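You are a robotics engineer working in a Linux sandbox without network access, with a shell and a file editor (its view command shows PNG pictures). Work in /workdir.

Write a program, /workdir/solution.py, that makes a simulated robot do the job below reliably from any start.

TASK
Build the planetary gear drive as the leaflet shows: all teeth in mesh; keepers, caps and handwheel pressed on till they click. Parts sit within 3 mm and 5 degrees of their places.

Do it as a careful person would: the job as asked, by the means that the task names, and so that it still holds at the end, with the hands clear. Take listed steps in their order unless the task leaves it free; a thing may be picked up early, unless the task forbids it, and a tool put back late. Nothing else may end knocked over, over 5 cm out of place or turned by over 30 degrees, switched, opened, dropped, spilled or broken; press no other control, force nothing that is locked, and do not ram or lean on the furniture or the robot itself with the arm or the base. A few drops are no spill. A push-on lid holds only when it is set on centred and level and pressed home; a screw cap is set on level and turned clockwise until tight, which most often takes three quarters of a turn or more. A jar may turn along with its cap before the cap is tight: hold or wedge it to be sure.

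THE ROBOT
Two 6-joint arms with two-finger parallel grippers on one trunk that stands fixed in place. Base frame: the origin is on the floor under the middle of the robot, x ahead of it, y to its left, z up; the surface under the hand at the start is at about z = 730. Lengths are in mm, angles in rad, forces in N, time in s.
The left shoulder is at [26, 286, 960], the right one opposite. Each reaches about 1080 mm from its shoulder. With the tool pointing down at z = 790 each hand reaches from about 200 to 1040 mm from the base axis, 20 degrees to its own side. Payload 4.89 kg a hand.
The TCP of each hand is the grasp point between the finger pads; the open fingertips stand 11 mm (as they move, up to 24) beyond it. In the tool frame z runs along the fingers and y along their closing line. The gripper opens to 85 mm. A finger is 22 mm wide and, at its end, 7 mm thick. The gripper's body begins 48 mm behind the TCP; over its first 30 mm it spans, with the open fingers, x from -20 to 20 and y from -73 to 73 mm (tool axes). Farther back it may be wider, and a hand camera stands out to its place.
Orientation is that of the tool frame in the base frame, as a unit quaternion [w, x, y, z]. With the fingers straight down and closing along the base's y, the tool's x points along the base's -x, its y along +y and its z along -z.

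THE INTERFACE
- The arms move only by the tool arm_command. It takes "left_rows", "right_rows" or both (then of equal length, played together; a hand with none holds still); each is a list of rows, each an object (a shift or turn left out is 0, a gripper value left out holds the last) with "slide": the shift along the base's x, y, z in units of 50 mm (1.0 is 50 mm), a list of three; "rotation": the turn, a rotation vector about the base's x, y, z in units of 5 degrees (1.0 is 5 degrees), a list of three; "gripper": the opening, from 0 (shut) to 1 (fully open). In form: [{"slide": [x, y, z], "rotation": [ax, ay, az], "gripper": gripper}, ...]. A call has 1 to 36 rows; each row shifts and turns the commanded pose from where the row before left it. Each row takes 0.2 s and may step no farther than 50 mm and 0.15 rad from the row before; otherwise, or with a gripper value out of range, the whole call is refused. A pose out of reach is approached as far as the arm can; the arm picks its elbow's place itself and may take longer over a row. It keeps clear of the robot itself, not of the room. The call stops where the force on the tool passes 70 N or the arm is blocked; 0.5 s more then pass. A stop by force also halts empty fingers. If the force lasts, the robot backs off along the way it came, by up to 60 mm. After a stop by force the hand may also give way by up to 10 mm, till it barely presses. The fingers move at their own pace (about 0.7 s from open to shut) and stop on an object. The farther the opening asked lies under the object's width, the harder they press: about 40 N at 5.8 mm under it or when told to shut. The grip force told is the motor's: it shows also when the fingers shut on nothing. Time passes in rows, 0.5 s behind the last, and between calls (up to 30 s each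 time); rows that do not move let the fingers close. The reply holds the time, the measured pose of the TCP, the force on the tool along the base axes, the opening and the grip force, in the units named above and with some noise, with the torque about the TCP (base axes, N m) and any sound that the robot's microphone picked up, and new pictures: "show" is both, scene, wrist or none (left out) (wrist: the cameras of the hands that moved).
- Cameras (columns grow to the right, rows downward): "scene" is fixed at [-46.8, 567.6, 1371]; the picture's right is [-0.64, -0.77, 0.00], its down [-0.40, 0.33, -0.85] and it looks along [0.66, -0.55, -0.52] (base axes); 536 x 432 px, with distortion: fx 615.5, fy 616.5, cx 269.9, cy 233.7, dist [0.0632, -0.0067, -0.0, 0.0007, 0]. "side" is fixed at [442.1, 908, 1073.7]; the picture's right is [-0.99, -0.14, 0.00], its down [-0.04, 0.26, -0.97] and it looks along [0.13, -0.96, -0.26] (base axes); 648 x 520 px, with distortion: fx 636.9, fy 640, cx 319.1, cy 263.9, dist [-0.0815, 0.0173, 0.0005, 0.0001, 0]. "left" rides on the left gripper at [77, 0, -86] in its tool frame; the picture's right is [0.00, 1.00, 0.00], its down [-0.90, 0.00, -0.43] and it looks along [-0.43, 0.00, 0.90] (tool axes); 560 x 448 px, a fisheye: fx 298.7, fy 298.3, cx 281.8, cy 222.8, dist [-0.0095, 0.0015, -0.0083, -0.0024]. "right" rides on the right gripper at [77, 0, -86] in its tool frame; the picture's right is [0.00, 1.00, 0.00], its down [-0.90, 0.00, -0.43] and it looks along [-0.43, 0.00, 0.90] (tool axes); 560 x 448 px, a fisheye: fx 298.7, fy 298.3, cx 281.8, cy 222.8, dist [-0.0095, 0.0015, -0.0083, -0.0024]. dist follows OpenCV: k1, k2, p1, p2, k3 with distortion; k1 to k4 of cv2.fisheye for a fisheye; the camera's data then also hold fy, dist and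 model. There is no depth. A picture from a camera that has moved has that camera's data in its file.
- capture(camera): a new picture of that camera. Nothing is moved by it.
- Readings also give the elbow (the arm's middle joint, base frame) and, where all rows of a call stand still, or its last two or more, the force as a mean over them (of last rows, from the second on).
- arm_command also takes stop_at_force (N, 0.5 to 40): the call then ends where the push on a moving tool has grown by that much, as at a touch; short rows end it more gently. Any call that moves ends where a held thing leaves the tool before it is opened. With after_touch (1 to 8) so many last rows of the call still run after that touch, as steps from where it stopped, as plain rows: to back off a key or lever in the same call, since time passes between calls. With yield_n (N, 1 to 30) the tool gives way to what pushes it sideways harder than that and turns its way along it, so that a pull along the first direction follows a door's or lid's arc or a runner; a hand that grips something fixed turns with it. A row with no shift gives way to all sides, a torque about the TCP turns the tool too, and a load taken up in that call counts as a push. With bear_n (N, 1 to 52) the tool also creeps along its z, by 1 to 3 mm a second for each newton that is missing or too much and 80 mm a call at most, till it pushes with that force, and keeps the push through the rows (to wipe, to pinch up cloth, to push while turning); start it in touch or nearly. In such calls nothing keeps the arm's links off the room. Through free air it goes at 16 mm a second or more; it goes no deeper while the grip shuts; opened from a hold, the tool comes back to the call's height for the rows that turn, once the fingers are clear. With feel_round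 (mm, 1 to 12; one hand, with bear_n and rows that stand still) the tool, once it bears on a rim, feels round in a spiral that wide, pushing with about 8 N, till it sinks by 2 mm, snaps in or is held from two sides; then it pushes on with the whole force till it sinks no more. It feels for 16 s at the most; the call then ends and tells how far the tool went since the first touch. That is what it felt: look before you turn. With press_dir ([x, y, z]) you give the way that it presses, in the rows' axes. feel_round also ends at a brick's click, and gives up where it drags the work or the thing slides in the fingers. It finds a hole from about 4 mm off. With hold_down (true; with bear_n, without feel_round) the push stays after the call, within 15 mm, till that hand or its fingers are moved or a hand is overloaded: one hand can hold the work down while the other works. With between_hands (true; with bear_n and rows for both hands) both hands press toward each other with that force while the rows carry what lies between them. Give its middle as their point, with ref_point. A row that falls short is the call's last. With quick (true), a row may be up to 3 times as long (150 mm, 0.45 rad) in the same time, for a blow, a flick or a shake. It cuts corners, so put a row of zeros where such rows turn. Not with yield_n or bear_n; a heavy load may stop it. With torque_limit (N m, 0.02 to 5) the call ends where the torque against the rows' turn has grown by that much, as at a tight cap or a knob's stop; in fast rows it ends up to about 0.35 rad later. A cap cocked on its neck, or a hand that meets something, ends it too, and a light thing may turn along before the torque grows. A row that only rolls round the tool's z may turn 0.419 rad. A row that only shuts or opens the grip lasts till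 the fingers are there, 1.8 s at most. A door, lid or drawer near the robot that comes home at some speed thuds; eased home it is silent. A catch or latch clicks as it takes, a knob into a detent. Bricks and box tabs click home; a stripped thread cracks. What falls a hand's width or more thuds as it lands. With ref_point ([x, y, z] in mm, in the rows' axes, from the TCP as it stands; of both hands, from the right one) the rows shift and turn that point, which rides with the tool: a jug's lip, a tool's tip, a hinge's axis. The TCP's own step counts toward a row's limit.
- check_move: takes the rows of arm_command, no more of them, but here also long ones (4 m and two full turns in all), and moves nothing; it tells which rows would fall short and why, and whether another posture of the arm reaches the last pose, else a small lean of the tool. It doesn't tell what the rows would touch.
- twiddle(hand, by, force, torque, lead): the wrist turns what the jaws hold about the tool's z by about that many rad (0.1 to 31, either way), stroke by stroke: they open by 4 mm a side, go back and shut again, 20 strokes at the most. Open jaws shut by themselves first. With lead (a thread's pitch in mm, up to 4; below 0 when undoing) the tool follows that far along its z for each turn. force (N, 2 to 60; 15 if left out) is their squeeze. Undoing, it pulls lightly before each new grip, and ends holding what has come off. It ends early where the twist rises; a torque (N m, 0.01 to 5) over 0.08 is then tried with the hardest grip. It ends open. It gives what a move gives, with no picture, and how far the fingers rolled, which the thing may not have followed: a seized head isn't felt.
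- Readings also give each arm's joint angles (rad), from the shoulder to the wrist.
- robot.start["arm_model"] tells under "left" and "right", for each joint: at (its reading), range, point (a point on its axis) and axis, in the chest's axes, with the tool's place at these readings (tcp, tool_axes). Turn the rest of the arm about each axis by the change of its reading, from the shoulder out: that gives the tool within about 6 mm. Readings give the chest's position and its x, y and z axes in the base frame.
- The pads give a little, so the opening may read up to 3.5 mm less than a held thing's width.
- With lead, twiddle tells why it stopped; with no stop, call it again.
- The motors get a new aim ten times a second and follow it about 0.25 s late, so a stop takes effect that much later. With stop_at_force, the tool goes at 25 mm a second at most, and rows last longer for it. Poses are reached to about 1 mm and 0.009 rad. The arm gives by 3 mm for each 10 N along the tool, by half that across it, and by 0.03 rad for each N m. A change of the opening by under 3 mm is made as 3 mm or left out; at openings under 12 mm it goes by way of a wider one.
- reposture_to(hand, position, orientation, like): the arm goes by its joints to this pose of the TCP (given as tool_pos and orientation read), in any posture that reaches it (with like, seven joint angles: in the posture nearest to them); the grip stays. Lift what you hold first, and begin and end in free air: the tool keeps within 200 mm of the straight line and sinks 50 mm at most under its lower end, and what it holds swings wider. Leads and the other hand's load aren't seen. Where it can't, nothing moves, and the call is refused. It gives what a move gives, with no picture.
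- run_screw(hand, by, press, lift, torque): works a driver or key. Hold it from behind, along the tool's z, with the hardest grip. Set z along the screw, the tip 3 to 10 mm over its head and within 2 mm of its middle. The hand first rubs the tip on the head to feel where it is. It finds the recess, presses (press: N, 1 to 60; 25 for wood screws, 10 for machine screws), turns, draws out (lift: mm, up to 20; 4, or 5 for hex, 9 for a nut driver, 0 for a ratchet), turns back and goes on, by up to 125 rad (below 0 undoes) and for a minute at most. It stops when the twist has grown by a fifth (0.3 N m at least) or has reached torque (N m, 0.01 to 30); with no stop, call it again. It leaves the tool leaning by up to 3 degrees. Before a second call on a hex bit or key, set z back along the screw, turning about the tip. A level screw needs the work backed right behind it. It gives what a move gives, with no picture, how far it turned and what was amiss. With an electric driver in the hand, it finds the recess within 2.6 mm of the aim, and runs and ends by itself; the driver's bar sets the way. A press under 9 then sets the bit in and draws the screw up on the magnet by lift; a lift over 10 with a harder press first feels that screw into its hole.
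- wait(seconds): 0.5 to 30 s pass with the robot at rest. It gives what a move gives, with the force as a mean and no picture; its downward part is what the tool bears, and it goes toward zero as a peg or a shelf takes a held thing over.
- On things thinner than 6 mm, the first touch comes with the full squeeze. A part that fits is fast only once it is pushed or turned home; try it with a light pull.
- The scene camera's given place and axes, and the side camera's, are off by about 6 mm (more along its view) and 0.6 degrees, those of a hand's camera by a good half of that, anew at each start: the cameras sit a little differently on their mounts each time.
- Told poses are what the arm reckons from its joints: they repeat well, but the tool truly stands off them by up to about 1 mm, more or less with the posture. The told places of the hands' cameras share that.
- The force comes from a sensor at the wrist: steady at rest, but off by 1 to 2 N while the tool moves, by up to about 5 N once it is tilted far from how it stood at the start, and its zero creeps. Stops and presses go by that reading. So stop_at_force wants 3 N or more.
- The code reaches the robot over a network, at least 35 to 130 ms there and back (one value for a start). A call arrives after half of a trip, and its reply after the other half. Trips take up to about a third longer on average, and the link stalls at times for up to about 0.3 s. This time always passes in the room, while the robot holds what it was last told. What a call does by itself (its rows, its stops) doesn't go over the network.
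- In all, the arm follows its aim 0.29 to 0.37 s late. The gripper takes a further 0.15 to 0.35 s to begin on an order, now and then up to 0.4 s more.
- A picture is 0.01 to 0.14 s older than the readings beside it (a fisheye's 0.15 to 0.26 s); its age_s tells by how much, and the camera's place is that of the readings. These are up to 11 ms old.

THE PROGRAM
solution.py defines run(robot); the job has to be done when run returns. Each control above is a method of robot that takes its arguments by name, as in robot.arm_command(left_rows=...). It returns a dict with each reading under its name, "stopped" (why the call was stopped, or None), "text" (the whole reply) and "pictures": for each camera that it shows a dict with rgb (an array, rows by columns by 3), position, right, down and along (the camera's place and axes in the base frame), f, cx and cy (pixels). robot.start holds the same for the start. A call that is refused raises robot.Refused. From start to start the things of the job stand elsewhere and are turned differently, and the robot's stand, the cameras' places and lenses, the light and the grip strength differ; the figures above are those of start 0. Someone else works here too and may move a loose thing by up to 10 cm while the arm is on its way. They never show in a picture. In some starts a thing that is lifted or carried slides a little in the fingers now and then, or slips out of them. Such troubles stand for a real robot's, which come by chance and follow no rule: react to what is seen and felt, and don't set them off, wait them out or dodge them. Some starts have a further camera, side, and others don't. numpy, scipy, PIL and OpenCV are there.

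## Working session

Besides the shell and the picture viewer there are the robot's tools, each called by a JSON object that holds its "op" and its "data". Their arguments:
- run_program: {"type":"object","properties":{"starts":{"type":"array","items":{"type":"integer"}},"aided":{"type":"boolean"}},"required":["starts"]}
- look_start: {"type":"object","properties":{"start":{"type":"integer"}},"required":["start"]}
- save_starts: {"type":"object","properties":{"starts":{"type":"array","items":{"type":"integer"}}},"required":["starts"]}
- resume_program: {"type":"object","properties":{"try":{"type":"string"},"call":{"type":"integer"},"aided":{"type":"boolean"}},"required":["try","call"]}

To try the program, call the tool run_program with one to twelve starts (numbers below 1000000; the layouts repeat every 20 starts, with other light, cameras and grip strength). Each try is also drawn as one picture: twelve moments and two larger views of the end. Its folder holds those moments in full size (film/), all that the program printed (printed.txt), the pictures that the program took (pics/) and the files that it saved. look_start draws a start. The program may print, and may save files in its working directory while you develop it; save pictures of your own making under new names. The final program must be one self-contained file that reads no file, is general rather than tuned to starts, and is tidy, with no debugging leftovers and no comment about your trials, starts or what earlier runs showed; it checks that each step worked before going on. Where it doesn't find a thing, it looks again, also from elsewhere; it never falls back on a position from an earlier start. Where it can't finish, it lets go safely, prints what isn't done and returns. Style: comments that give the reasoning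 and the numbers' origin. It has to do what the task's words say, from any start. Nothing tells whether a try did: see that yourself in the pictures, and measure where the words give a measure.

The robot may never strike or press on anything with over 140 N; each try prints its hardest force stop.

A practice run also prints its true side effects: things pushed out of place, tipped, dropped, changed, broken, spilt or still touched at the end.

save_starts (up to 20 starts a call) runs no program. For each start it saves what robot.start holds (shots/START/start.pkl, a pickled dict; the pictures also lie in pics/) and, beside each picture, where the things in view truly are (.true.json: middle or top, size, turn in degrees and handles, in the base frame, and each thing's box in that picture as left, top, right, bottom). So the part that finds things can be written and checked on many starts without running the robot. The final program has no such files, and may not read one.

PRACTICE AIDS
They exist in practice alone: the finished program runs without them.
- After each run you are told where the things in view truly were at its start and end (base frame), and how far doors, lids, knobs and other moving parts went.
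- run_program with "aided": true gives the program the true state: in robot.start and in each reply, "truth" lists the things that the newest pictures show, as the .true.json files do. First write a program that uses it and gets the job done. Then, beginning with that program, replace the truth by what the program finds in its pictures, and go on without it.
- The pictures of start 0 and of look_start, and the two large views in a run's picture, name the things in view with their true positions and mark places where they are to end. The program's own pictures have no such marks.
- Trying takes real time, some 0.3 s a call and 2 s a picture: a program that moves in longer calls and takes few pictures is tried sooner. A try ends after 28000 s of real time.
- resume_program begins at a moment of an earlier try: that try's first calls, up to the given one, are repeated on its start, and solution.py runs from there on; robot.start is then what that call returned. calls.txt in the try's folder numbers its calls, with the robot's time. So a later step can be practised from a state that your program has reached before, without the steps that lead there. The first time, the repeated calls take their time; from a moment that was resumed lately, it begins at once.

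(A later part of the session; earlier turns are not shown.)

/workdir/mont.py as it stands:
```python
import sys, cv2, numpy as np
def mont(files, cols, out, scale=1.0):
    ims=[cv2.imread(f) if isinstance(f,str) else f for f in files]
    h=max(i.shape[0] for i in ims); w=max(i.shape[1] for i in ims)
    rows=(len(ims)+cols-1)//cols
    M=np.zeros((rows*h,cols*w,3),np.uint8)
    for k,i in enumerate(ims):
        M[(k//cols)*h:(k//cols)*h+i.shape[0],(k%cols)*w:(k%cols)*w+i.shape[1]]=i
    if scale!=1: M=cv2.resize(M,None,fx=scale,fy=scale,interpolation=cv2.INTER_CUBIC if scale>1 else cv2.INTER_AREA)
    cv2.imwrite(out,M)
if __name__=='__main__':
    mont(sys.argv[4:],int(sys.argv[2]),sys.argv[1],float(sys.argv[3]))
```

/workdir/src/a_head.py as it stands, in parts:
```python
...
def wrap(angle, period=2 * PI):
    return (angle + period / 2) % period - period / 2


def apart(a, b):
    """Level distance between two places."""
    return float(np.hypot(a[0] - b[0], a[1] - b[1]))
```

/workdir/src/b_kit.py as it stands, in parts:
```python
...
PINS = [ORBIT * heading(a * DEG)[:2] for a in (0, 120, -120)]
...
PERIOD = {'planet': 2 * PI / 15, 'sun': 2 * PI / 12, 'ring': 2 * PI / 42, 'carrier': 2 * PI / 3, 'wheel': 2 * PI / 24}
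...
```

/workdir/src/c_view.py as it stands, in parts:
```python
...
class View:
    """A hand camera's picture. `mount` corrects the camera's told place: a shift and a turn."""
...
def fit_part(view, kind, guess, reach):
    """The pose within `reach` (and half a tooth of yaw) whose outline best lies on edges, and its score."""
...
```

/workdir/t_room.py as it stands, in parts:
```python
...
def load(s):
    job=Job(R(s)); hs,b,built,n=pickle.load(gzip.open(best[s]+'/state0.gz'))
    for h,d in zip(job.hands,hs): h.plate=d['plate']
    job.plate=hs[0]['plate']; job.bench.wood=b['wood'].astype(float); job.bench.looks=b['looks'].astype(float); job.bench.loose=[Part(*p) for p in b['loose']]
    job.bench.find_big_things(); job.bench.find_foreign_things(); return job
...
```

View /workdir/v/a.png

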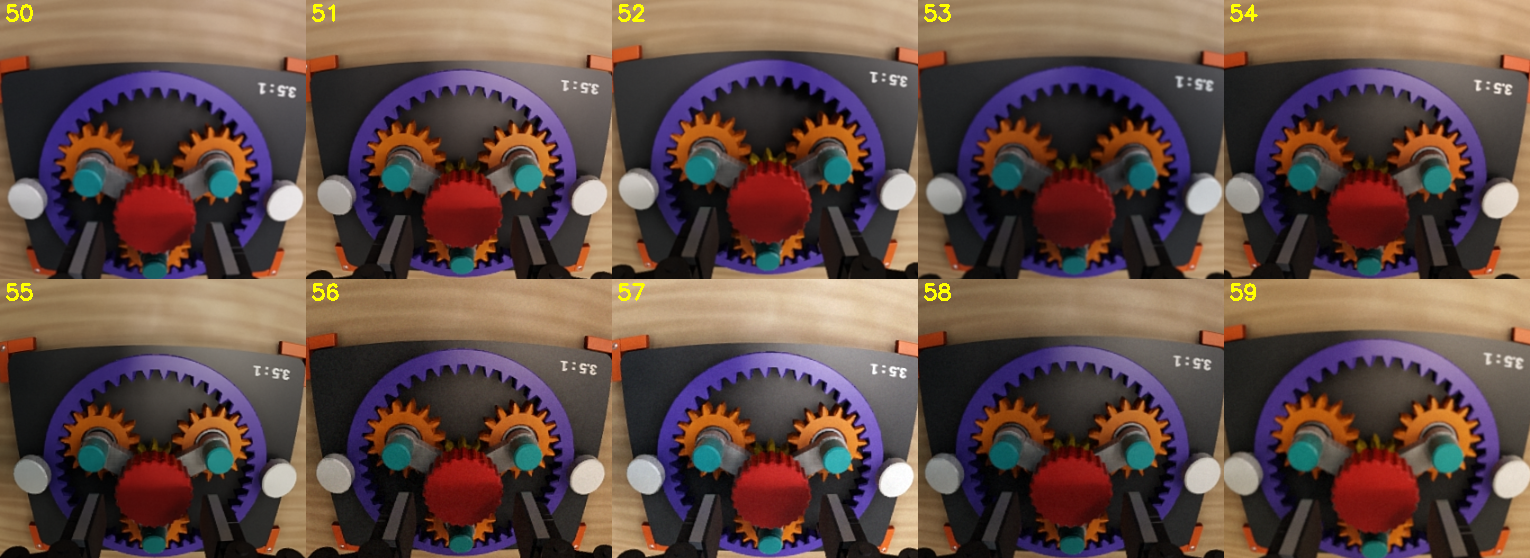

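View /workdir/runs/027_start52/film.png

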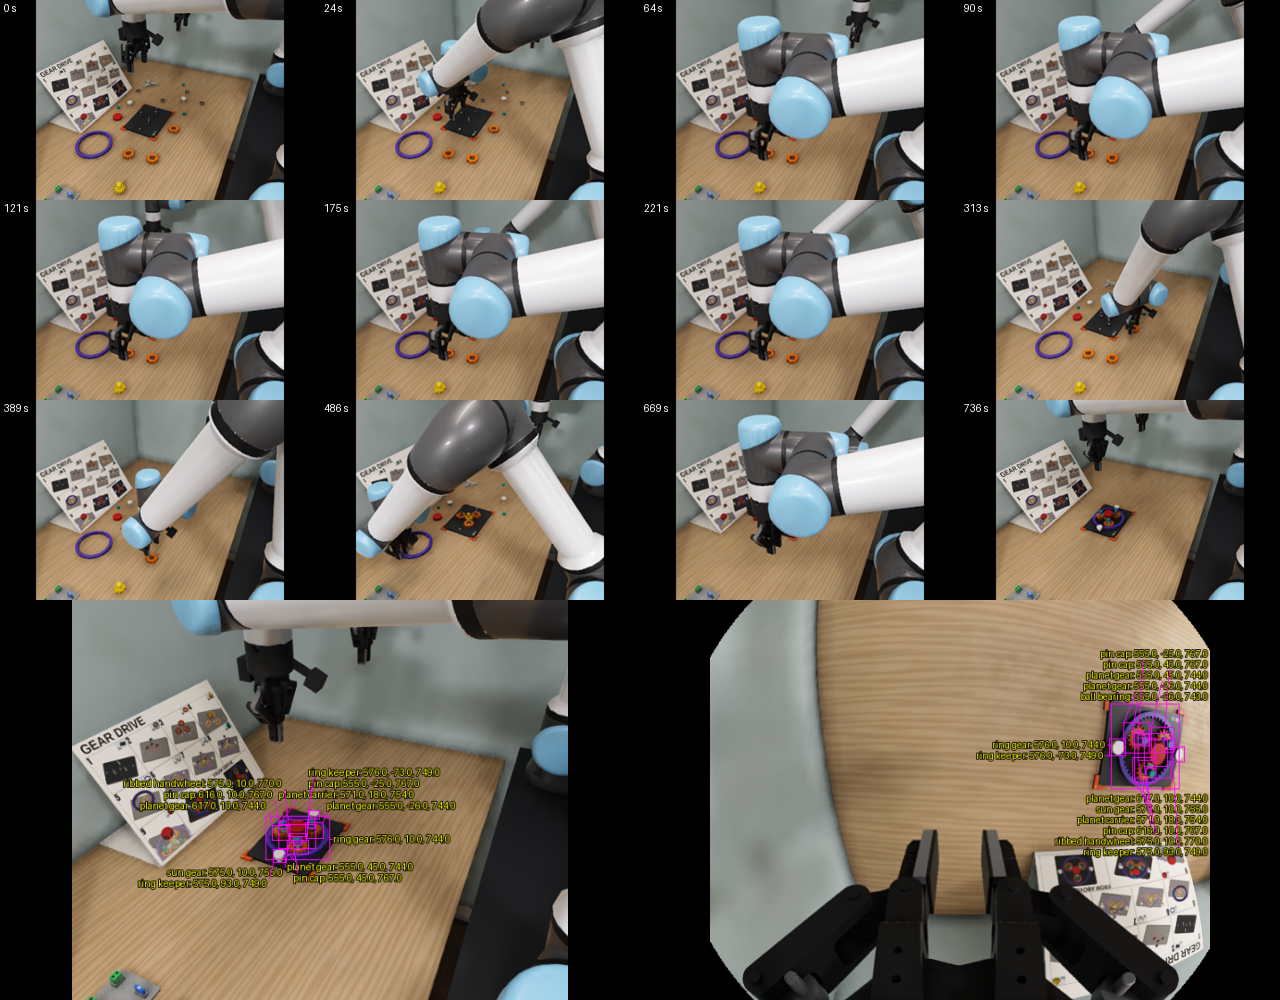

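{"op": "run_program", "data": {"starts": [1200,23401,345602,4563,56784,678905,7886,89007,900128,1349,24570,357791]}}

```text
start 1200: the program ran to its end; ended at 719 s after 386 calls; force stops 0; side effects: none; picture: runs/028_start1200/film.png
truly, at the start (base frame, mm): ball bearing middle [614.0, 181.0, 735.0], turned 120.0 degrees; ball bearing middle [763.0, -56.0, 735.0], turned -80.0 degrees; ball bearing middle [479.0, 104.0, 735.0], turned -42.0 degrees; ball bearing middle [447.0, -228.0, 735.0], turned -120.0 degrees; planet gear middle [589.0, -167.0, 736.0], turned 30.0 degrees; planet gear middle [793.0, 72.0, 736.0], turned 77.0 degrees; planet gear middle [716.0, 351.0, 736.0], turned 88.0 degrees; sun gear middle [503.0, 266.0, 747.0], turned 26.0 degrees; ring gear middle [743.0, 214.0, 736.0], turned -100.0 degrees; planet carrier middle [719.0, -325.0, 735.0], turned -110.0 degrees; pin cap middle [515.0, 40.0, 736.0], turned -169.0 degrees; pin cap middle [473.0, 13.0, 736.0], turned -160.0 degrees; pin cap middle [766.0, -233.0, 736.0], turned 82.0 degrees; ribbed handwheel middle [752.0, -167.0, 738.0], turned -95.0 degrees; ring keeper middle [620.0, -332.0, 740.0], turned -124.0 degrees; ring keeper middle [815.0, -216.0, 740.0], turned 174.0 degrees
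truly, at the end (base frame, mm): ball bearing middle [666.0, 10.0, 743.0], turned 120.0 degrees; ball bearing middle [605.0, -25.0, 743.0], turned -70.0 degrees; ball bearing middle [626.0, 10.0, 743.0], turned -40.0 degrees; ball bearing middle [606.0, 45.0, 743.0], turned -130.0 degrees; planet gear middle [606.0, -26.0, 744.0], turned 48.0 degrees; planet gear middle [606.0, 45.0, 744.0], turned 47.0 degrees; planet gear middle [667.0, 10.0, 744.0], turned 0.0 degrees; sun gear middle [625.0, 9.0, 755.0], turned 31.0 degrees; ring gear middle [627.0, 10.0, 744.0], turned -129.0 degrees; planet carrier middle [636.0, 9.0, 754.0], turned -90.0 degrees; pin cap middle [605.0, 45.0, 767.0], turned -169.0 degrees; pin cap middle [666.0, 10.0, 767.0], turned -160.0 degrees; pin cap middle [605.0, -25.0, 767.0], turned 82.0 degrees; ribbed handwheel middle [625.0, 9.0, 770.0], turned -92.0 degrees; ring keeper middle [625.0, 93.0, 749.0], turned -125.0 degrees; ring keeper middle [626.0, -73.0, 749.0], turned 174.0 degrees
Step 5: the planet slid in the fingers.
Step 5: the left arm: stopped in row 7 (left hand): the held thing left the tool; the commanded pose is now the measured one.
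The drive is built.

start 23401: the program ran to its end; ended at 790 s after 429 calls; force stops 0; side effects: none; picture: runs/028_start23401/film.png
truly, at the start (base frame, mm): ball bearing middle [513.0, -186.0, 735.0], turned -128.0 degrees; ball bearing middle [664.0, -240.0, 735.0], turned 57.0 degrees; ball bearing middle [474.0, -284.0, 735.0], turned -63.0 degrees; ball bearing middle [410.0, -217.0, 735.0], turned 85.0 degrees; planet gear middle [294.0, 194.0, 736.0], turned -163.0 degrees; planet gear middle [333.0, 102.0, 736.0], turned 97.0 degrees; planet gear middle [510.0, 167.0, 736.0], turned 71.0 degrees; sun gear middle [656.0, 159.0, 747.0], turned -122.0 degrees; ring gear middle [691.0, 322.0, 736.0], turned -101.0 degrees; planet carrier middle [729.0, -58.0, 735.0], turned 179.0 degrees; pin cap middle [536.0, -269.0, 736.0], turned 118.0 degrees; pin cap middle [803.0, -250.0, 736.0], turned -54.0 degrees; pin cap middle [415.0, 112.0, 736.0], turned -138.0 degrees; ribbed handwheel middle [601.0, -151.0, 738.0], turned -119.0 degrees; ring keeper middle [594.0, -280.0, 740.0], turned 64.0 degrees; ring keeper middle [447.0, -17.0, 740.0], turned -142.0 degrees
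truly, at the end (base frame, mm): ball bearing middle [555.0, -25.0, 743.0], turned -121.0 degrees; ball bearing middle [555.0, 45.0, 743.0], turned 45.0 degrees; ball bearing middle [576.0, 10.0, 743.0], turned -66.0 degrees; ball bearing middle [616.0, 10.0, 743.0], turned 84.0 degrees; planet gear middle [555.0, 44.0, 744.0], turned 169.0 degrees; planet gear middle [616.0, 10.0, 744.0], turned 97.0 degrees; planet gear middle [555.0, -25.0, 744.0], turned 47.0 degrees; sun gear middle [576.0, 10.0, 755.0], turned -120.0 degrees; ring gear middle [575.0, 10.0, 744.0], turned -77.0 degrees; planet carrier middle [571.0, 1.0, 754.0], turned 150.0 degrees; pin cap middle [555.0, 45.0, 767.0], turned 118.0 degrees; pin cap middle [555.0, -25.0, 767.0], turned -63.0 degrees; pin cap middle [616.0, 10.0, 767.0], turned -137.0 degrees; ribbed handwheel middle [576.0, 10.0, 770.0], turned -121.0 degrees; ring keeper middle [575.0, 93.0, 749.0], turned 64.0 degrees; ring keeper middle [576.0, -73.0, 749.0], turned -142.0 degrees
Step 3: the bearing slid in the fingers.
Step 7: the planet stuck 8 mm above its seat.
Step 16: the wheel slid in the fingers.
The drive is built.

start 345602: the program ran to its end; ended at 656 s after 359 calls; force stops 0; side effects: none; picture: runs/028_start345602/film.png
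truly, at the start (base frame, mm): ball bearing middle [781.0, -62.0, 735.0], turned 33.0 degrees; ball bearing middle [772.0, -13.0, 735.0], turned -8.0 degrees; ball bearing middle [604.0, -222.0, 735.0], turned -132.0 degrees; ball bearing middle [636.0, -140.0, 735.0], turned -150.0 degrees; planet gear middle [387.0, 35.0, 736.0], turned -47.0 degrees; planet gear middle [442.0, -135.0, 736.0], turned -80.0 degrees; planet gear middle [575.0, 211.0, 736.0], turned 47.0 degrees; sun gear middle [316.0, 117.0, 747.0], turned 136.0 degrees; ring gear middle [766.0, 225.0, 736.0], turned -90.0 degrees; planet carrier middle [785.0, 91.0, 735.0], turned -6.0 degrees; pin cap middle [469.0, -359.0, 736.0], turned -159.0 degrees; pin cap middle [680.0, -146.0, 736.0], turned 34.0 degrees; pin cap middle [508.0, -230.0, 736.0], turned -72.0 degrees; ribbed handwheel middle [770.0, -167.0, 738.0], turned 171.0 degrees; ring keeper middle [691.0, -189.0, 740.0], turned 69.0 degrees; ring keeper middle [761.0, -241.0, 740.0], turned 93.0 degrees
truly, at the end (base frame, mm): ball bearing middle [605.0, -25.0, 743.0], turned 44.0 degrees; ball bearing middle [605.0, 45.0, 743.0], turned -15.0 degrees; ball bearing middle [665.0, 10.0, 743.0], turned -132.0 degrees; ball bearing middle [625.0, 10.0, 743.0], turned -149.0 degrees; planet gear middle [605.0, -26.0, 744.0], turned -24.0 degrees; planet gear middle [665.0, 9.0, 744.0], turned -74.0 degrees; planet gear middle [605.0, 45.0, 744.0], turned 22.0 degrees; sun gear middle [624.0, 10.0, 755.0], turned 151.0 degrees; ring gear middle [626.0, 9.0, 744.0], turned -112.0 degrees; planet carrier middle [620.0, 19.0, 754.0], turned 30.0 degrees; pin cap middle [605.0, 45.0, 767.0], turned -159.0 degrees; pin cap middle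 [665.0, 10.0, 767.0], turned 34.0 degrees; pin cap middle [605.0, -25.0, 767.0], turned -72.0 degrees; ribbed handwheel middle [624.0, 10.0, 770.0], turned 164.0 degrees; ring keeper middle [625.0, 93.0, 749.0], turned 70.0 degrees; ring keeper middle [625.0, -73.0, 749.0], turned 93.0 degrees
Step 3: the bearing is no longer where it was seen.
The drive is built.

start 4563: the program ran to its end; ended at 645 s after 353 calls; force stops 0; side effects: none; picture: runs/028_start4563/film.png
truly, at the start (base frame, mm): ball bearing middle [614.0, 175.0, 735.0], turned -1.0 degrees; ball bearing middle [656.0, -128.0, 735.0], turned -48.0 degrees; ball bearing middle [492.0, -117.0, 735.0], turned 101.0 degrees; ball bearing middle [450.0, -180.0, 735.0], turned -157.0 degrees; planet gear middle [451.0, -36.0, 736.0], turned -47.0 degrees; planet gear middle [504.0, 246.0, 736.0], turned 107.0 degrees; planet gear middle [591.0, 284.0, 736.0], turned 126.0 degrees; sun gear middle [387.0, 89.0, 747.0], turned 99.0 degrees; ring gear middle [732.0, 251.0, 736.0], turned -94.0 degrees; planet carrier middle [787.0, -83.0, 735.0], turned -180.0 degrees; pin cap middle [550.0, -196.0, 736.0], turned 50.0 degrees; pin cap middle [727.0, -229.0, 736.0], turned -17.0 degrees; pin cap middle [706.0, -273.0, 736.0], turned 7.0 degrees; ribbed handwheel middle [801.0, -212.0, 738.0], turned -86.0 degrees; ring keeper middle [452.0, 53.0, 740.0], turned -110.0 degrees; ring keeper middle [639.0, -211.0, 740.0], turned 21.0 degrees
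truly, at the end (base frame, mm): ball bearing middle [606.0, 45.0, 743.0], turned -12.0 degrees; ball bearing middle [626.0, 10.0, 743.0], turned -48.0 degrees; ball bearing middle [666.0, 10.0, 743.0], turned 102.0 degrees; ball bearing middle [605.0, -25.0, 743.0], turned -147.0 degrees; planet gear middle [605.0, -25.0, 744.0], turned -27.0 degrees; planet gear middle [666.0, 10.0, 744.0], turned 95.0 degrees; planet gear middle [606.0, 45.0, 744.0], turned 96.0 degrees; sun gear middle [626.0, 10.0, 755.0], turned 91.0 degrees; ring gear middle [625.0, 10.0, 744.0], turned -121.0 degrees; planet carrier middle [621.0, 0.0, 754.0], turned 150.0 degrees; pin cap middle [605.0, -26.0, 767.0], turned 50.0 degrees; pin cap middle [666.0, 10.0, 767.0], turned -18.0 degrees; pin cap middle [605.0, 45.0, 767.0], turned 7.0 degrees; ribbed handwheel middle [626.0, 10.0, 770.0], turned -92.0 degrees; ring keeper middle [626.0, 93.0, 749.0], turned -110.0 degrees; ring keeper middle [625.0, -73.0, 749.0], turned 21.0 degrees
Step 5: the planet is no longer where it was seen.
The drive is built.

start 56784: the program ran to its end; ended at 634 s after 342 calls; force stops 0; side effects: none; picture: runs/028_start56784/film.png
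truly, at the start (base frame, mm): ball bearing middle [447.0, -16.0, 735.0], turned -76.0 degrees; ball bearing middle [553.0, -147.0, 735.0], turned 38.0 degrees; ball bearing middle [699.0, -25.0, 735.0], turned -8.0 degrees; ball bearing middle [570.0, -259.0, 735.0], turned -23.0 degrees; planet gear middle [548.0, 168.0, 736.0], turned 70.0 degrees; planet gear middle [529.0, 266.0, 736.0], turned 118.0 degrees; planet gear middle [739.0, 45.0, 736.0], turned 126.0 degrees; sun gear middle [733.0, 353.0, 747.0], turned -59.0 degrees; ring gear middle [708.0, 220.0, 736.0], turned -94.0 degrees; planet carrier middle [732.0, -209.0, 735.0], turned 89.0 degrees; pin cap middle [591.0, -312.0, 736.0], turned -120.0 degrees; pin cap middle [686.0, -315.0, 736.0], turned -167.0 degrees; pin cap middle [732.0, -71.0, 736.0], turned -180.0 degrees; ribbed handwheel middle [507.0, -415.0, 738.0], turned -99.0 degrees; ring keeper middle [520.0, -318.0, 740.0], turned 1.0 degrees; ring keeper middle [497.0, -182.0, 740.0], turned 136.0 degrees
truly, at the end (base frame, mm): ball bearing middle [615.0, 11.0, 743.0], turned -76.0 degrees; ball bearing middle [554.0, 45.0, 743.0], turned 28.0 degrees; ball bearing middle [554.0, -25.0, 743.0], turned 0.0 degrees; ball bearing middle [574.0, 11.0, 743.0], turned 10.0 degrees; planet gear middle [554.0, 46.0, 744.0], turned 40.0 degrees; planet gear middle [554.0, -25.0, 744.0], turned 138.0 degrees; planet gear middle [615.0, 11.0, 744.0], turned 112.0 degrees; sun gear middle [574.0, 11.0, 755.0], turned -50.0 degrees; ring gear middle [575.0, 11.0, 744.0], turned -122.0 degrees; planet carrier middle [569.0, 19.0, 754.0], turned 30.0 degrees; pin cap middle [554.0, 46.0, 767.0], turned -119.0 degrees; pin cap middle [554.0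, -25.0, 767.0], turned -167.0 degrees; pin cap middle [615.0, 10.0, 767.0], turned 180.0 degrees; ribbed handwheel middle [574.0, 11.0, 770.0], turned -108.0 degrees; ring keeper middle [574.0, 93.0, 749.0], turned 1.0 degrees; ring keeper middle [575.0, -73.0, 749.0], turned 137.0 degrees
The drive is built.

start 678905: the program ran to its end; ended at 669 s after 355 calls; force stops 0; side effects: none; picture: runs/028_start678905/film.png
truly, at the start (base frame, mm): ball bearing middle [442.0, 50.0, 735.0], turned -158.0 degrees; ball bearing middle [546.0, -361.0, 735.0], turned -44.0 degrees; ball bearing middle [430.0, -425.0, 735.0], turned 77.0 degrees; ball bearing middle [569.0, -199.0, 735.0], turned 95.0 degrees; planet gear middle [432.0, 208.0, 736.0], turned -14.0 degrees; planet gear middle [557.0, 316.0, 736.0], turned 60.0 degrees; planet gear middle [501.0, -93.0, 736.0], turned -172.0 degrees; sun gear middle [798.0, 102.0, 747.0], turned -131.0 degrees; ring gear middle [724.0, 256.0, 736.0], turned 43.0 degrees; planet carrier middle [778.0, -287.0, 735.0], turned -97.0 degrees; pin cap middle [427.0, -115.0, 736.0], turned 37.0 degrees; pin cap middle [613.0, -205.0, 736.0], turned -72.0 degrees; pin cap middle [670.0, -247.0, 736.0], turned 13.0 degrees; ribbed handwheel middle [570.0, -292.0, 738.0], turned -143.0 degrees; ring keeper middle [812.0, -168.0, 740.0], turned 144.0 degrees; ring keeper middle [755.0, -183.0, 740.0], turned 159.0 degrees
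truly, at the end (base frame, mm): ball bearing middle [626.0, -40.0, 743.0], turned -157.0 degrees; ball bearing middle [666.0, -40.0, 743.0], turned -44.0 degrees; ball bearing middle [605.0, -75.0, 743.0], turned 87.0 degrees; ball bearing middle [605.0, -5.0, 743.0], turned 85.0 degrees; planet gear middle [605.0, -5.0, 744.0], turned -47.0 degrees; planet gear middle [666.0, -40.0, 744.0], turned 71.0 degrees; planet gear middle [606.0, -76.0, 744.0], turned -144.0 degrees; sun gear middle [626.0, -40.0, 755.0], turned -119.0 degrees; ring gear middle [625.0, -41.0, 744.0], turned 69.0 degrees; planet carrier middle [636.0, -40.0, 754.0], turned -90.0 degrees; pin cap middle [605.0, -75.0, 767.0], turned 37.0 degrees; pin cap middle [666.0, -40.0, 767.0], turned -72.0 degrees; pin cap middle [605.0, -5.0, 767.0], turned 13.0 degrees; ribbed handwheel middle [626.0, -40.0, 770.0], turned -137.0 degrees; ring keeper middle [626.0, -123.0, 749.0], turned 144.0 degrees; ring keeper middle [625.0, 43.0, 749.0], turned 159.0 degrees
Step 12: the right arm: stopped in row 3 (right hand): the held thing left the tool; the commanded pose is now the measured one.
The drive is built.

start 7886: the program ran to its end; ended at 646 s after 341 calls; force stops 0; side effects: none; picture: runs/028_start7886/film.png
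truly, at the start (base frame, mm): ball bearing middle [465.0, -126.0, 735.0], turned 116.0 degrees; ball bearing middle [577.0, -356.0, 735.0], turned -91.0 degrees; ball bearing middle [778.0, -314.0, 735.0], turned 62.0 degrees; ball bearing middle [595.0, -272.0, 735.0], turned 23.0 degrees; planet gear middle [733.0, 353.0, 736.0], turned 67.0 degrees; planet gear middle [649.0, 391.0, 736.0], turned -107.0 degrees; planet gear middle [551.0, 222.0, 736.0], turned -103.0 degrees; sun gear middle [462.0, -64.0, 747.0], turned 145.0 degrees; ring gear middle [766.0, 225.0, 736.0], turned -90.0 degrees; planet carrier middle [691.0, -312.0, 735.0], turned 20.0 degrees; pin cap middle [434.0, 22.0, 736.0], turned 132.0 degrees; pin cap middle [784.0, 16.0, 736.0], turned 124.0 degrees; pin cap middle [735.0, -149.0, 736.0], turned 156.0 degrees; ribbed handwheel middle [624.0, -433.0, 738.0], turned 48.0 degrees; ring keeper middle [492.0, 15.0, 740.0], turned 25.0 degrees; ring keeper middle [762.0, 116.0, 740.0], turned -87.0 degrees
truly, at the end (base frame, mm): ball bearing middle [625.0, 10.0, 743.0], turned 115.0 degrees; ball bearing middle [605.0, 45.0, 743.0], turned -100.0 degrees; ball bearing middle [605.0, -25.0, 743.0], turned 75.0 degrees; ball bearing middle [666.0, 10.0, 743.0], turned 22.0 degrees; planet gear middle [666.0, 10.0, 744.0], turned 71.0 degrees; planet gear middle [605.0, -25.0, 744.0], turned -96.0 degrees; planet gear middle [606.0, 45.0, 744.0], turned -122.0 degrees; sun gear middle [625.0, 10.0, 755.0], turned 151.0 degrees; ring gear middle [626.0, 11.0, 744.0], turned -112.0 degrees; planet carrier middle [621.0, 19.0, 754.0], turned 30.0 degrees; pin cap middle [666.0, 10.0, 767.0], turned 132.0 degrees; pin cap middle [605.0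, 45.0, 767.0], turned 124.0 degrees; pin cap middle [605.0, -25.0, 767.0], turned 156.0 degrees; ribbed handwheel middle [625.0, 10.0, 770.0], turned 42.0 degrees; ring keeper middle [625.0, -73.0, 749.0], turned 26.0 degrees; ring keeper middle [625.0, 93.0, 749.0], turned -87.0 degrees
The drive is built.

start 89007: the program ran to its end; ended at 645 s after 331 calls; force stops 0; side effects: none; picture: runs/028_start89007/film.png
truly, at the start (base frame, mm): ball bearing middle [367.0, -313.0, 735.0], turned -48.0 degrees; ball bearing middle [687.0, 30.0, 735.0], turned -93.0 degrees; ball bearing middle [413.0, -212.0, 735.0], turned 13.0 degrees; ball bearing middle [608.0, -370.0, 735.0], turned -163.0 degrees; planet gear middle [527.0, 286.0, 736.0], turned -7.0 degrees; planet gear middle [353.0, 254.0, 736.0], turned 161.0 degrees; planet gear middle [362.0, 106.0, 736.0], turned 132.0 degrees; sun gear middle [377.0, 351.0, 747.0], turned -5.0 degrees; ring gear middle [673.0, 277.0, 736.0], turned 32.0 degrees; planet carrier middle [667.0, -195.0, 735.0], turned -47.0 degrees; pin cap middle [328.0, -240.0, 736.0], turned 82.0 degrees; pin cap middle [556.0, -245.0, 736.0], turned -119.0 degrees; pin cap middle [542.0, -132.0, 736.0], turned -155.0 degrees; ribbed handwheel middle [481.0, -245.0, 738.0], turned -141.0 degrees; ring keeper middle [744.0, 66.0, 740.0], turned 56.0 degrees; ring keeper middle [484.0, -174.0, 740.0], turned -46.0 degrees
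truly, at the end (base frame, mm): ball bearing middle [616.0, 10.0, 743.0], turned -48.0 degrees; ball bearing middle [555.0, -25.0, 743.0], turned -83.0 degrees; ball bearing middle [576.0, 10.0, 743.0], turned 13.0 degrees; ball bearing middle [555.0, 45.0, 743.0], turned -173.0 degrees; planet gear middle [617.0, 10.0, 744.0], turned -1.0 degrees; planet gear middle [555.0, 45.0, 744.0], turned 144.0 degrees; planet gear middle [555.0, -25.0, 744.0], turned 167.0 degrees; sun gear middle [576.0, 10.0, 755.0], turned 2.0 degrees; ring gear middle [576.0, 10.0, 744.0], turned 8.0 degrees; planet carrier middle [586.0, 10.0, 754.0], turned -90.0 degrees; pin cap middle [555.0, -25.0, 767.0], turned 81.0 degrees; pin cap middle [555.0, 45.0, 767.0], turned -119.0 degrees; pin cap middle [616.0, 11.0, 767.0], turned -155.0 degrees; ribbed handwheel middle [576.0, 10.0, 770.0], turned -137.0 degrees; ring keeper middle [576.0, -73.0, 749.0], turned 56.0 degrees; ring keeper middle [575.0, 93.0, 749.0], turned -46.0 degrees
The drive is built.

start 900128: the program ran to its end; ended at 640 s after 338 calls; force stops 0; side effects: none; picture: runs/028_start900128/film.png
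truly, at the start (base frame, mm): ball bearing middle [505.0, -298.0, 735.0], turned 115.0 degrees; ball bearing middle [875.0, -226.0, 735.0], turned -148.0 degrees; ball bearing middle [802.0, -152.0, 735.0], turned 151.0 degrees; ball bearing middle [829.0, -250.0, 735.0], turned -51.0 degrees; planet gear middle [621.0, 213.0, 736.0], turned 78.0 degrees; planet gear middle [673.0, 351.0, 736.0], turned -135.0 degrees; planet gear middle [581.0, 93.0, 736.0], turned 39.0 degrees; sun gear middle [894.0, 65.0, 747.0], turned -90.0 degrees; ring gear middle [842.0, 282.0, 736.0], turned 80.0 degrees; planet carrier middle [623.0, -206.0, 735.0], turned 179.0 degrees; pin cap middle [836.0, 132.0, 736.0], turned -9.0 degrees; pin cap middle [831.0, -334.0, 736.0], turned 170.0 degrees; pin cap middle [548.0, -90.0, 736.0], turned 128.0 degrees; ribbed handwheel middle [704.0, -379.0, 738.0], turned -50.0 degrees; ring keeper middle [745.0, -169.0, 740.0], turned 170.0 degrees; ring keeper middle [571.0, -2.0, 740.0], turned 6.0 degrees
truly, at the end (base frame, mm): ball bearing middle [726.0, 10.0, 743.0], turned 115.0 degrees; ball bearing middle [706.0, -26.0, 743.0], turned -146.0 degrees; ball bearing middle [705.0, 44.0, 743.0], turned 141.0 degrees; ball bearing middle [766.0, 9.0, 743.0], turned -54.0 degrees; planet gear middle [767.0, 9.0, 744.0], turned 71.0 degrees; planet gear middle [705.0, 44.0, 744.0], turned -168.0 degrees; planet gear middle [705.0, -25.0, 744.0], turned 71.0 degrees; sun gear middle [726.0, 10.0, 755.0], turned -88.0 degrees; ring gear middle [725.0, 9.0, 744.0], turned 51.0 degrees; planet carrier middle [721.0, 1.0, 754.0], turned 150.0 degrees; pin cap middle [705.0, -26.0, 767.0], turned -8.0 degrees; pin cap middle [705.0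, 45.0, 767.0], turned 170.0 degrees; pin cap middle [766.0, 10.0, 767.0], turned 127.0 degrees; ribbed handwheel middle [726.0, 10.0, 770.0], turned -47.0 degrees; ring keeper middle [725.0, 93.0, 749.0], turned 170.0 degrees; ring keeper middle [725.0, -73.0, 749.0], turned 6.0 degrees
The drive is built.

start 1349: the program ran to its end; ended at 635 s after 336 calls; force stops 0; side effects: none; picture: runs/028_start1349/film.png
truly, at the start (base frame, mm): ball bearing middle [770.0, -17.0, 735.0], turned -91.0 degrees; ball bearing middle [475.0, 36.0, 735.0], turned 33.0 degrees; ball bearing middle [623.0, -365.0, 735.0], turned 91.0 degrees; ball bearing middle [460.0, -319.0, 735.0], turned 165.0 degrees; planet gear middle [784.0, 54.0, 736.0], turned -160.0 degrees; planet gear middle [477.0, 211.0, 736.0], turned 31.0 degrees; planet gear middle [544.0, 368.0, 736.0], turned -15.0 degrees; sun gear middle [482.0, 96.0, 747.0], turned -113.0 degrees; ring gear middle [746.0, 222.0, 736.0], turned -92.0 degrees; planet carrier middle [770.0, -138.0, 735.0], turned -89.0 degrees; pin cap middle [518.0, -207.0, 736.0], turned -58.0 degrees; pin cap middle [691.0, -260.0, 736.0], turned -18.0 degrees; pin cap middle [470.0, -280.0, 736.0], turned 14.0 degrees; ribbed handwheel middle [593.0, -211.0, 738.0], turned -54.0 degrees; ring keeper middle [820.0, -57.0, 740.0], turned 117.0 degrees; ring keeper middle [771.0, -244.0, 740.0], turned -172.0 degrees
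truly, at the end (base frame, mm): ball bearing middle [605.0, -25.0, 743.0], turned -79.0 degrees; ball bearing middle [605.0, 45.0, 743.0], turned 23.0 degrees; ball bearing middle [666.0, 10.0, 743.0], turned 90.0 degrees; ball bearing middle [625.0, 10.0, 743.0], turned 132.0 degrees; planet gear middle [605.0, 45.0, 744.0], turned 167.0 degrees; planet gear middle [606.0, -25.0, 744.0], turned 47.0 degrees; planet gear middle [666.0, 10.0, 744.0], turned -26.0 degrees; sun gear middle [625.0, 10.0, 755.0], turned -117.0 degrees; ring gear middle [626.0, 9.0, 744.0], turned -69.0 degrees; planet carrier middle [636.0, 10.0, 754.0], turned -90.0 degrees; pin cap middle [605.0, -25.0, 767.0], turned -58.0 degrees; pin cap middle [666.0, 10.0, 767.0], turned -18.0 degrees; pin cap middle [605.0, 45.0, 767.0], turned 14.0 degrees; ribbed handwheel middle [625.0, 10.0, 770.0], turned -47.0 degrees; ring keeper middle [625.0, 93.0, 749.0], turned 117.0 degrees; ring keeper middle [626.0, -73.0, 749.0], turned -171.0 degrees
The drive is built.

start 24570: the program ran to its end; ended at 723 s after 395 calls; force stops 0; side effects: none; picture: runs/028_start24570/film.png
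truly, at the start (base frame, mm): ball bearing middle [883.0, -69.0, 735.0], turned -127.0 degrees; ball bearing middle [480.0, -333.0, 735.0], turned -142.0 degrees; ball bearing middle [481.0, -75.0, 735.0], turned 17.0 degrees; ball bearing middle [671.0, -343.0, 735.0], turned 36.0 degrees; planet gear middle [695.0, 235.0, 736.0], turned 146.0 degrees; planet gear middle [595.0, 39.0, 736.0], turned -143.0 degrees; planet gear middle [682.0, 99.0, 736.0], turned -156.0 degrees; sun gear middle [886.0, -147.0, 747.0], turned -158.0 degrees; ring gear middle [866.0, 125.0, 736.0], turned -90.0 degrees; planet carrier middle [824.0, -266.0, 735.0], turned 1.0 degrees; pin cap middle [902.0, -244.0, 736.0], turned 51.0 degrees; pin cap middle [572.0, -498.0, 736.0], turned 77.0 degrees; pin cap middle [631.0, -434.0, 736.0], turned -35.0 degrees; ribbed handwheel middle [761.0, -491.0, 738.0], turned 14.0 degrees; ring keeper middle [752.0, 55.0, 740.0], turned 99.0 degrees; ring keeper middle [923.0, -338.0, 740.0], turned 140.0 degrees
truly, at the end (base frame, mm): ball bearing middle [705.0, -126.0, 743.0], turned -119.0 degrees; ball bearing middle [725.0, -90.0, 743.0], turned -143.0 degrees; ball bearing middle [705.0, -55.0, 743.0], turned 8.0 degrees; ball bearing middle [766.0, -90.0, 743.0], turned 36.0 degrees; planet gear middle [705.0, -126.0, 744.0], turned 169.0 degrees; planet gear middle [766.0, -91.0, 744.0], turned -144.0 degrees; planet gear middle [705.0, -56.0, 744.0], turned -169.0 degrees; sun gear middle [726.0, -91.0, 755.0], turned -150.0 degrees; ring gear middle [726.0, -91.0, 744.0], turned -112.0 degrees; planet carrier middle [720.0, -82.0, 754.0], turned 30.0 degrees; pin cap middle [705.0, -55.0, 767.0], turned 51.0 degrees; pin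 cap middle [705.0, -125.0, 767.0], turned 77.0 degrees; pin cap middle [766.0, -90.0, 767.0], turned -33.0 degrees; ribbed handwheel middle [726.0, -91.0, 770.0], turned 13.0 degrees; ring keeper middle [725.0, -7.0, 749.0], turned 100.0 degrees; ring keeper middle [725.0, -173.0, 749.0], turned 141.0 degrees
Step 9: the ring slid in the fingers.
Step 13: the cap slid in the fingers.
The drive is built.

start 357791: the program ran to its end; ended at 646 s after 337 calls; force stops 0; side effects: none; picture: runs/028_start357791/film.png
truly, at the start (base frame, mm): ball bearing middle [813.0, -283.0, 735.0], turned -147.0 degrees; ball bearing middle [741.0, -212.0, 735.0], turned -21.0 degrees; ball bearing middle [698.0, -134.0, 735.0], turned 90.0 degrees; ball bearing middle [495.0, -115.0, 735.0], turned -60.0 degrees; planet gear middle [638.0, 336.0, 736.0], turned 119.0 degrees; planet gear middle [630.0, 221.0, 736.0], turned 135.0 degrees; planet gear middle [393.0, 141.0, 736.0], turned 142.0 degrees; sun gear middle [801.0, 45.0, 747.0], turned -141.0 degrees; ring gear middle [776.0, 306.0, 736.0], turned 0.0 degrees; planet carrier middle [778.0, -129.0, 735.0], turned 9.0 degrees; pin cap middle [563.0, -234.0, 736.0], turned -106.0 degrees; pin cap middle [520.0, 0.0, 736.0], turned -83.0 degrees; pin cap middle [747.0, -385.0, 736.0], turned 48.0 degrees; ribbed handwheel middle [726.0, -311.0, 738.0], turned -93.0 degrees; ring keeper middle [609.0, -154.0, 740.0], turned 37.0 degrees; ring keeper middle [427.0, -394.0, 740.0], turned -85.0 degrees
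truly, at the end (base frame, mm): ball bearing middle [605.0, -25.0, 743.0], turned -137.0 degrees; ball bearing middle [605.0, 45.0, 743.0], turned -31.0 degrees; ball bearing middle [666.0, 10.0, 743.0], turned 141.0 degrees; ball bearing middle [626.0, 10.0, 743.0], turned -61.0 degrees; planet gear middle [606.0, 46.0, 744.0], turned 96.0 degrees; planet gear middle [666.0, 10.0, 744.0], turned 144.0 degrees; planet gear middle [605.0, -25.0, 744.0], turned 168.0 degrees; sun gear middle [626.0, 10.0, 755.0], turned -149.0 degrees; ring gear middle [626.0, 10.0, 744.0], turned -26.0 degrees; planet carrier middle [621.0, 19.0, 754.0], turned 30.0 degrees; pin cap middle [605.0, 45.0, 767.0], turned -107.0 degrees; pin cap middle [666.0, 10.0, 767.0], turned -83.0 degrees; pin cap middle [605.0, -25.0, 767.0], turned 48.0 degrees; ribbed handwheel middle [626.0, 10.0, 770.0], turned -92.0 degrees; ring keeper middle [625.0, 93.0, 749.0], turned 37.0 degrees; ring keeper middle [625.0, -73.0, 749.0], turned -85.0 degrees
The drive is built.
```

```bash
cd /workdir && ls runs/028_start56784/pics/*.png | xargs -n1 basename | sed 's/.png//' | sed -n 60,120p | tr '\n' ' '; cat runs/028_start56784/pics/$(ls runs/028_start56784/pics | grep json | tail -1) | tr -d ' \n' | cut -c1-600; echo; sed -n 1,40p dev.py
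```

```text
197_left 199_left 201_left 206_left 209_left 214_left 217_left 219_left 223_left 226_left 236_left 238_left 241_left 245_left 248_left 254_left 257_right 259_right 263_right 267_right 274_right 276_right 279_right 283_right 286_right 294_right 296_right 298_right 302_right 305_right 311_right 313_right 315_right 319_right 323_right 329_right 331_right 333_right 337_right 341_right 347_right 349_right 351_right 355_right 359_right 364_right 366_right 368_right 372_right 376_right 388_right {"position":[494.3,10.5,895.1],"right":[-0.0069,1.0,0.0052],"down":[0.902,0.004,0.4317],"along":[0.4316,0.0077,-0.902],"f":298.7,"cx":281.8,"cy":222.8,"fy":298.3,"dist":[-0.0095,0.0015,-0.0083,-0.0024],"model":"fisheye","age_s":0.214}

import glob,json,pickle,sys,time
for f in sorted(glob.glob('/workdir/src/*.py')): exec(compile(open(f).read(),f,'exec'))
def log(*a): pass
from mont import mont
from cam import load
np.set_printoptions(precision=2,suppress=True,linewidth=220)
def truth(s):
    seen={}
    for f in glob.glob(f'/workdir/shots/{s%20}/pics/*.true.json'):
        for t in json.load(open(f))['things']: seen[(t['name'],tuple(t['centre']))]=t
    N={'ball bearing':'bearing','planet gear':'planet','sun gear':'sun','ring gear':'ring','planet carrier':'carrier','pin cap':'cap','ribbed handwheel':'wheel','ring keeper':'keeper'}
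    return [(N[t['name']],np.array(t['centre']),t['yaw']) for t in seen.values()]
def views(run,tag=None):
    out=[]
    with open(f'/workdir/runs/{run}/views.pkl','rb') as f:
        while True:
            try: d=pickle.load(f)
            except EOFError: break
            d['pic']['rgb']=cv2.imdecode(d['pic']['rgb'],1)
            p=dict(d['pic'],position=np.array(d['pic']['position'])-[0,0,d['lift']])
            v=View(p,d['width'],d['mount']); v.info=d
            if tag is None or d['tag']==tag: out.append(v)
    return out
def crop(v,centre,half=45,k=4,parts=(),gamma=0.7):
    uv=v.project(np.array(centre[:3],float)); M=np.array([[k,0,(half-uv[0])*k],[0,k,(half-uv[1])*k]])
    im=cv2.warpAffine(v.rgb,M,(2*half*k,2*half*k),flags=cv2.INTER_CUBIC); im=(255*(im/255.)**gamma).astype(np.uint8)[:,:,::-1].copy()
    for p,col in zip(parts,((0,255,0),(0,0,255),(255,0,0))):
        o=put(visible_edges(v,p.kind,p.pose)[:,:3],p.pose)
        for q in v.project(o):
            cv2.circle(im,tuple(np.round(M@np.r_[q,1]).astype(int).tolist()),1,col,-1)
    cv2.putText(im,'%d %s'%(v.info['n'],v.info['tag']),(2,14),0,0.5,(255,255,0),1)
    return im
def tips(v,up=8): return v.tcp-[0,0,tip_reach(v.opening)-up]
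```

```bash
cd /workdir && cat > /tmp/phase.py <<'EOF'
import sys; sys.path.insert(0,'/workdir')
exec(open('/workdir/dev.py').read())
run=sys.argv[1]; c=np.array([float(sys.argv[2]),float(sys.argv[3]),738.])
for f in sorted(glob.glob('/workdir/runs/%s/pics/*.png'%run)):
    n=int(f.split('/')[-1][:3])
    if n<int(sys.argv[4]): continue
    d=json.load(open(f[:-4]+'.json')); d['rgb']=cv2.imread(f)[:,:,::-1]
    v=View(d,30)
    if apart(v.tcp,c)>100: continue
    out=[]
    for pin in PINS:
        p,s=fit_part(v,'planet',np.r_[c+np.r_[pin,0],0],7)
        out.append('%6.1f(%.2f)'%(np.degrees(wrap(p[3],PERIOD['planet'])),s))
    p,s=fit_part(v,'sun',np.r_[c,0],7); out.append('sun %6.1f(%.2f)'%(np.degrees(wrap(p[3],PERIOD['sun'])),s))
    print(f.split('/')[-1],*out)
EOF
python3 /tmp/phase.py 028_start56784 574.5 10.5 150
```

```text
153_right.png   -4.6(0.18)  -11.6(0.12)   -3.8(0.08) sun    0.0(0.00)
159_right.png  -11.6(0.20)   -8.2(0.18)   -2.1(0.19) sun    0.0(0.00)
172_left.png   -3.1(0.15)    5.9(0.26)   10.9(0.27) sun  -12.4(0.28)
178_left.png   -0.4(0.41)    5.8(0.25)   -2.0(0.28) sun   11.6(0.28)
190_left.png  -10.6(0.19)   -0.1(0.17)   -5.8(0.04) sun   11.5(0.20)
197_left.png   -3.2(0.43)    0.4(0.40)   -7.1(0.05) sun  -13.0(0.27)
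209_left.png  -10.4(0.22)    0.0(0.00)    3.5(0.17) sun  -10.6(0.21)
214_left.png    5.8(0.33)    0.0(0.00)    0.7(0.40) sun    5.6(0.23)
226_left.png    8.8(0.14)    0.0(0.48)    0.2(0.47) sun   -3.3(0.19)
236_left.png   -1.5(0.36)   -0.5(0.47)   -1.3(0.47) sun    3.2(0.35)
248_left.png    0.0(0.00)   -2.1(0.33)    2.6(0.34) sun    0.2(0.50)
254_left.png    0.0(0.00)   -1.3(0.50)    2.2(0.37) sun   -0.1(0.50)
267_right.png    0.0(0.00)   -1.1(0.55)   -0.6(0.51) sun    1.7(0.37)
274_right.png    0.0(0.00)   -1.0(0.58)   -0.6(0.53) sun    1.8(0.40)
286_right.png    0.0(0.00)   -1.1(0.66)   -0.2(0.67) sun    1.9(0.62)
294_right.png    0.0(0.00)   -1.0(0.63)   -0.3(0.63) sun    1.7(0.59)
305_right.png    0.0(0.00)   -1.2(0.55)   -0.9(0.50) sun    1.4(0.32)
311_right.png    0.0(0.00)   -1.5(0.55)   -0.8(0.46) sun    1.9(0.28)
323_right.png   -0.1(0.27)   -1.0(0.60)   -0.4(0.51) sun    1.4(0.38)
329_right.png   -0.3(0.33)   -1.0(0.60)   -0.5(0.51) sun    1.5(0.39)
341_right.png    0.0(0.00)   -2.4(0.36)   -1.5(0.44) sun    0.0(0.00)
347_right.png    0.0(0.00)   -1.4(0.39)   -1.4(0.40) sun    3.5(0.26)
359_right.png    0.0(0.00)   -1.5(0.55)   -0.5(0.37) sun    0.0(0.00)
364_right.png    0.0(0.00)   -1.2(0.55)    0.1(0.39) sun   -0.5(0.34)
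376_right.png   -8.1(0.06)   -1.1(0.45)   -1.4(0.38) sun   -6.4(0.15)
388_right.png   -6.3(0.15)   -8.1(0.42)   -5.5(0.34) sun  -13.5(0.11)
```

```bash
cd /workdir && tail -22 runs/028_start56784/calls.txt; echo; for r in runs/027_* runs/028_*; do python3 - "$r" <<'EOF'
import sys,re
r=sys.argv[1]
t=[float(l.split()[1]) for l in open(r+'/calls.txt') if re.match(r'\d+ ',l)]
import numpy as np
d=np.diff(t); k=np.argsort(-d)[:3]
print(r.split('/')[-1], [(int(i)+2,round(d[i],1)) for i in k], len(t))
EOF
done
```

```text
321 581.8 s arm_command
322 582.7 s arm_command
323 583.8 s arm_command
324 587.1 s arm_command
325 588.6 s arm_command
326 589.6 s arm_command
327 591.1 s arm_command
328 594.2 s arm_command
329 595.1 s arm_command
330 596.6 s arm_command
331 598.6 s arm_command
332 600.8 s arm_command
333 602.7 s arm_command
334 619.3 s arm_command
335 620.6 s arm_command
336 622.1 s arm_command
337 625.0 s arm_command
338 626.3 s arm_command
339 627.6 s arm_command
340 628.5 s arm_command
341 631.7 s arm_command
342 634.0 s arm_command

027_start50 [(85, np.float64(7.1)), (131, np.float64(6.4)), (147, np.float64(5.9))] 355
027_start51 [(124, np.float64(6.1)), (75, np.float64(6.0)), (92, np.float64(5.6))] 349
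027_start52 [(136, np.float64(6.8)), (149, np.float64(6.0)), (109, np.float64(5.9))] 393
027_start53 [(91, np.float64(6.1)), (123, np.float64(6.1)), (107, np.float64(6.0))] 359
027_start54 [(96, np.float64(6.1)), (125, np.float64(6.1)), (141, np.float64(6.0))] 348
027_start55 [(108, np.float64(6.0)), (75, np.float64(5.9)), (124, np.float64(5.9))] 334
027_start56 [(124, np.float64(6.0)), (92, np.float64(5.9)), (108, np.float64(5.9))] 336
027_start57 [(273, np.float64(8.8)), (111, np.float64(6.0)), (127, np.float64(6.0))] 359
027_start58 [(75, np.float64(6.0)), (107, np.float64(6.0)), (123, np.float64(6.0))] 391
027_start59 [(92, np.float64(6.0)), (125, np.float64(6.0)), (109, np.float64(5.8))] 338
028_start1200 [(93, np.float64(6.3)), (127, np.float64(5.9)), (110, np.float64(5.9))] 386
028_start1349 [(192, np.float64(6.4)), (91, np.float64(6.1)), (125, np.float64(6.1))] 336
028_start23401 [(206, np.float64(11.7)), (138, np.float64(5.8)), (93, np.float64(5.7))] 429
028_start24570 [(91, np.float64(6.1)), (107, np.float64(6.1)), (75, np.float64(6.0))] 395
028_start345602 [(266, np.float64(7.9)), (75, np.float64(6.0)), (126, np.float64(6.0))] 359
028_start357791 [(92, np.float64(6.0)), (108, np.float64(6.0)), (124, np.float64(6.0))] 337
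028_start4563 [(110, np.float64(6.1)), (128, np.float64(5.8)), (93, np.float64(5.6))] 353
028_start56784 [(334, np.float64(16.6)), (126, np.float64(6.0)), (109, np.float64(6.0))] 342
028_start678905 [(270, np.float64(10.2)), (76, np.float64(6.1)), (109, np.float64(6.0))] 355
028_start7886 [(92, np.float64(6.0)), (109, np.float64(5.8)), (126, np.float64(5.7))] 341
028_start89007 [(125, np.float64(6.2)), (91, np.float64(6.1)), (75, np.float64(6.1))] 331
028_start900128 [(75, np.float64(6.1)), (108, np.float64(6.0)), (125, np.float64(5.9))] 338
```

```bash
cd /workdir && cat tr.sh | head -20; ls runs/014_start0 2>/dev/null || ls -d runs/014_* | head -3
```

```text
#!/bin/bash
# tr.sh RUN [from-step]
sed -n "/STEP ${2:-0} /,\$p" runs/$1/trace.txt | grep -E "^#|stopped|bear_n|heard|reach" | sed 's/stopped in row.*as far along as the tool got/STOP/' | cut -c1-${3:-260}
runs/014_start18
runs/014_start19
runs/014_start20
```

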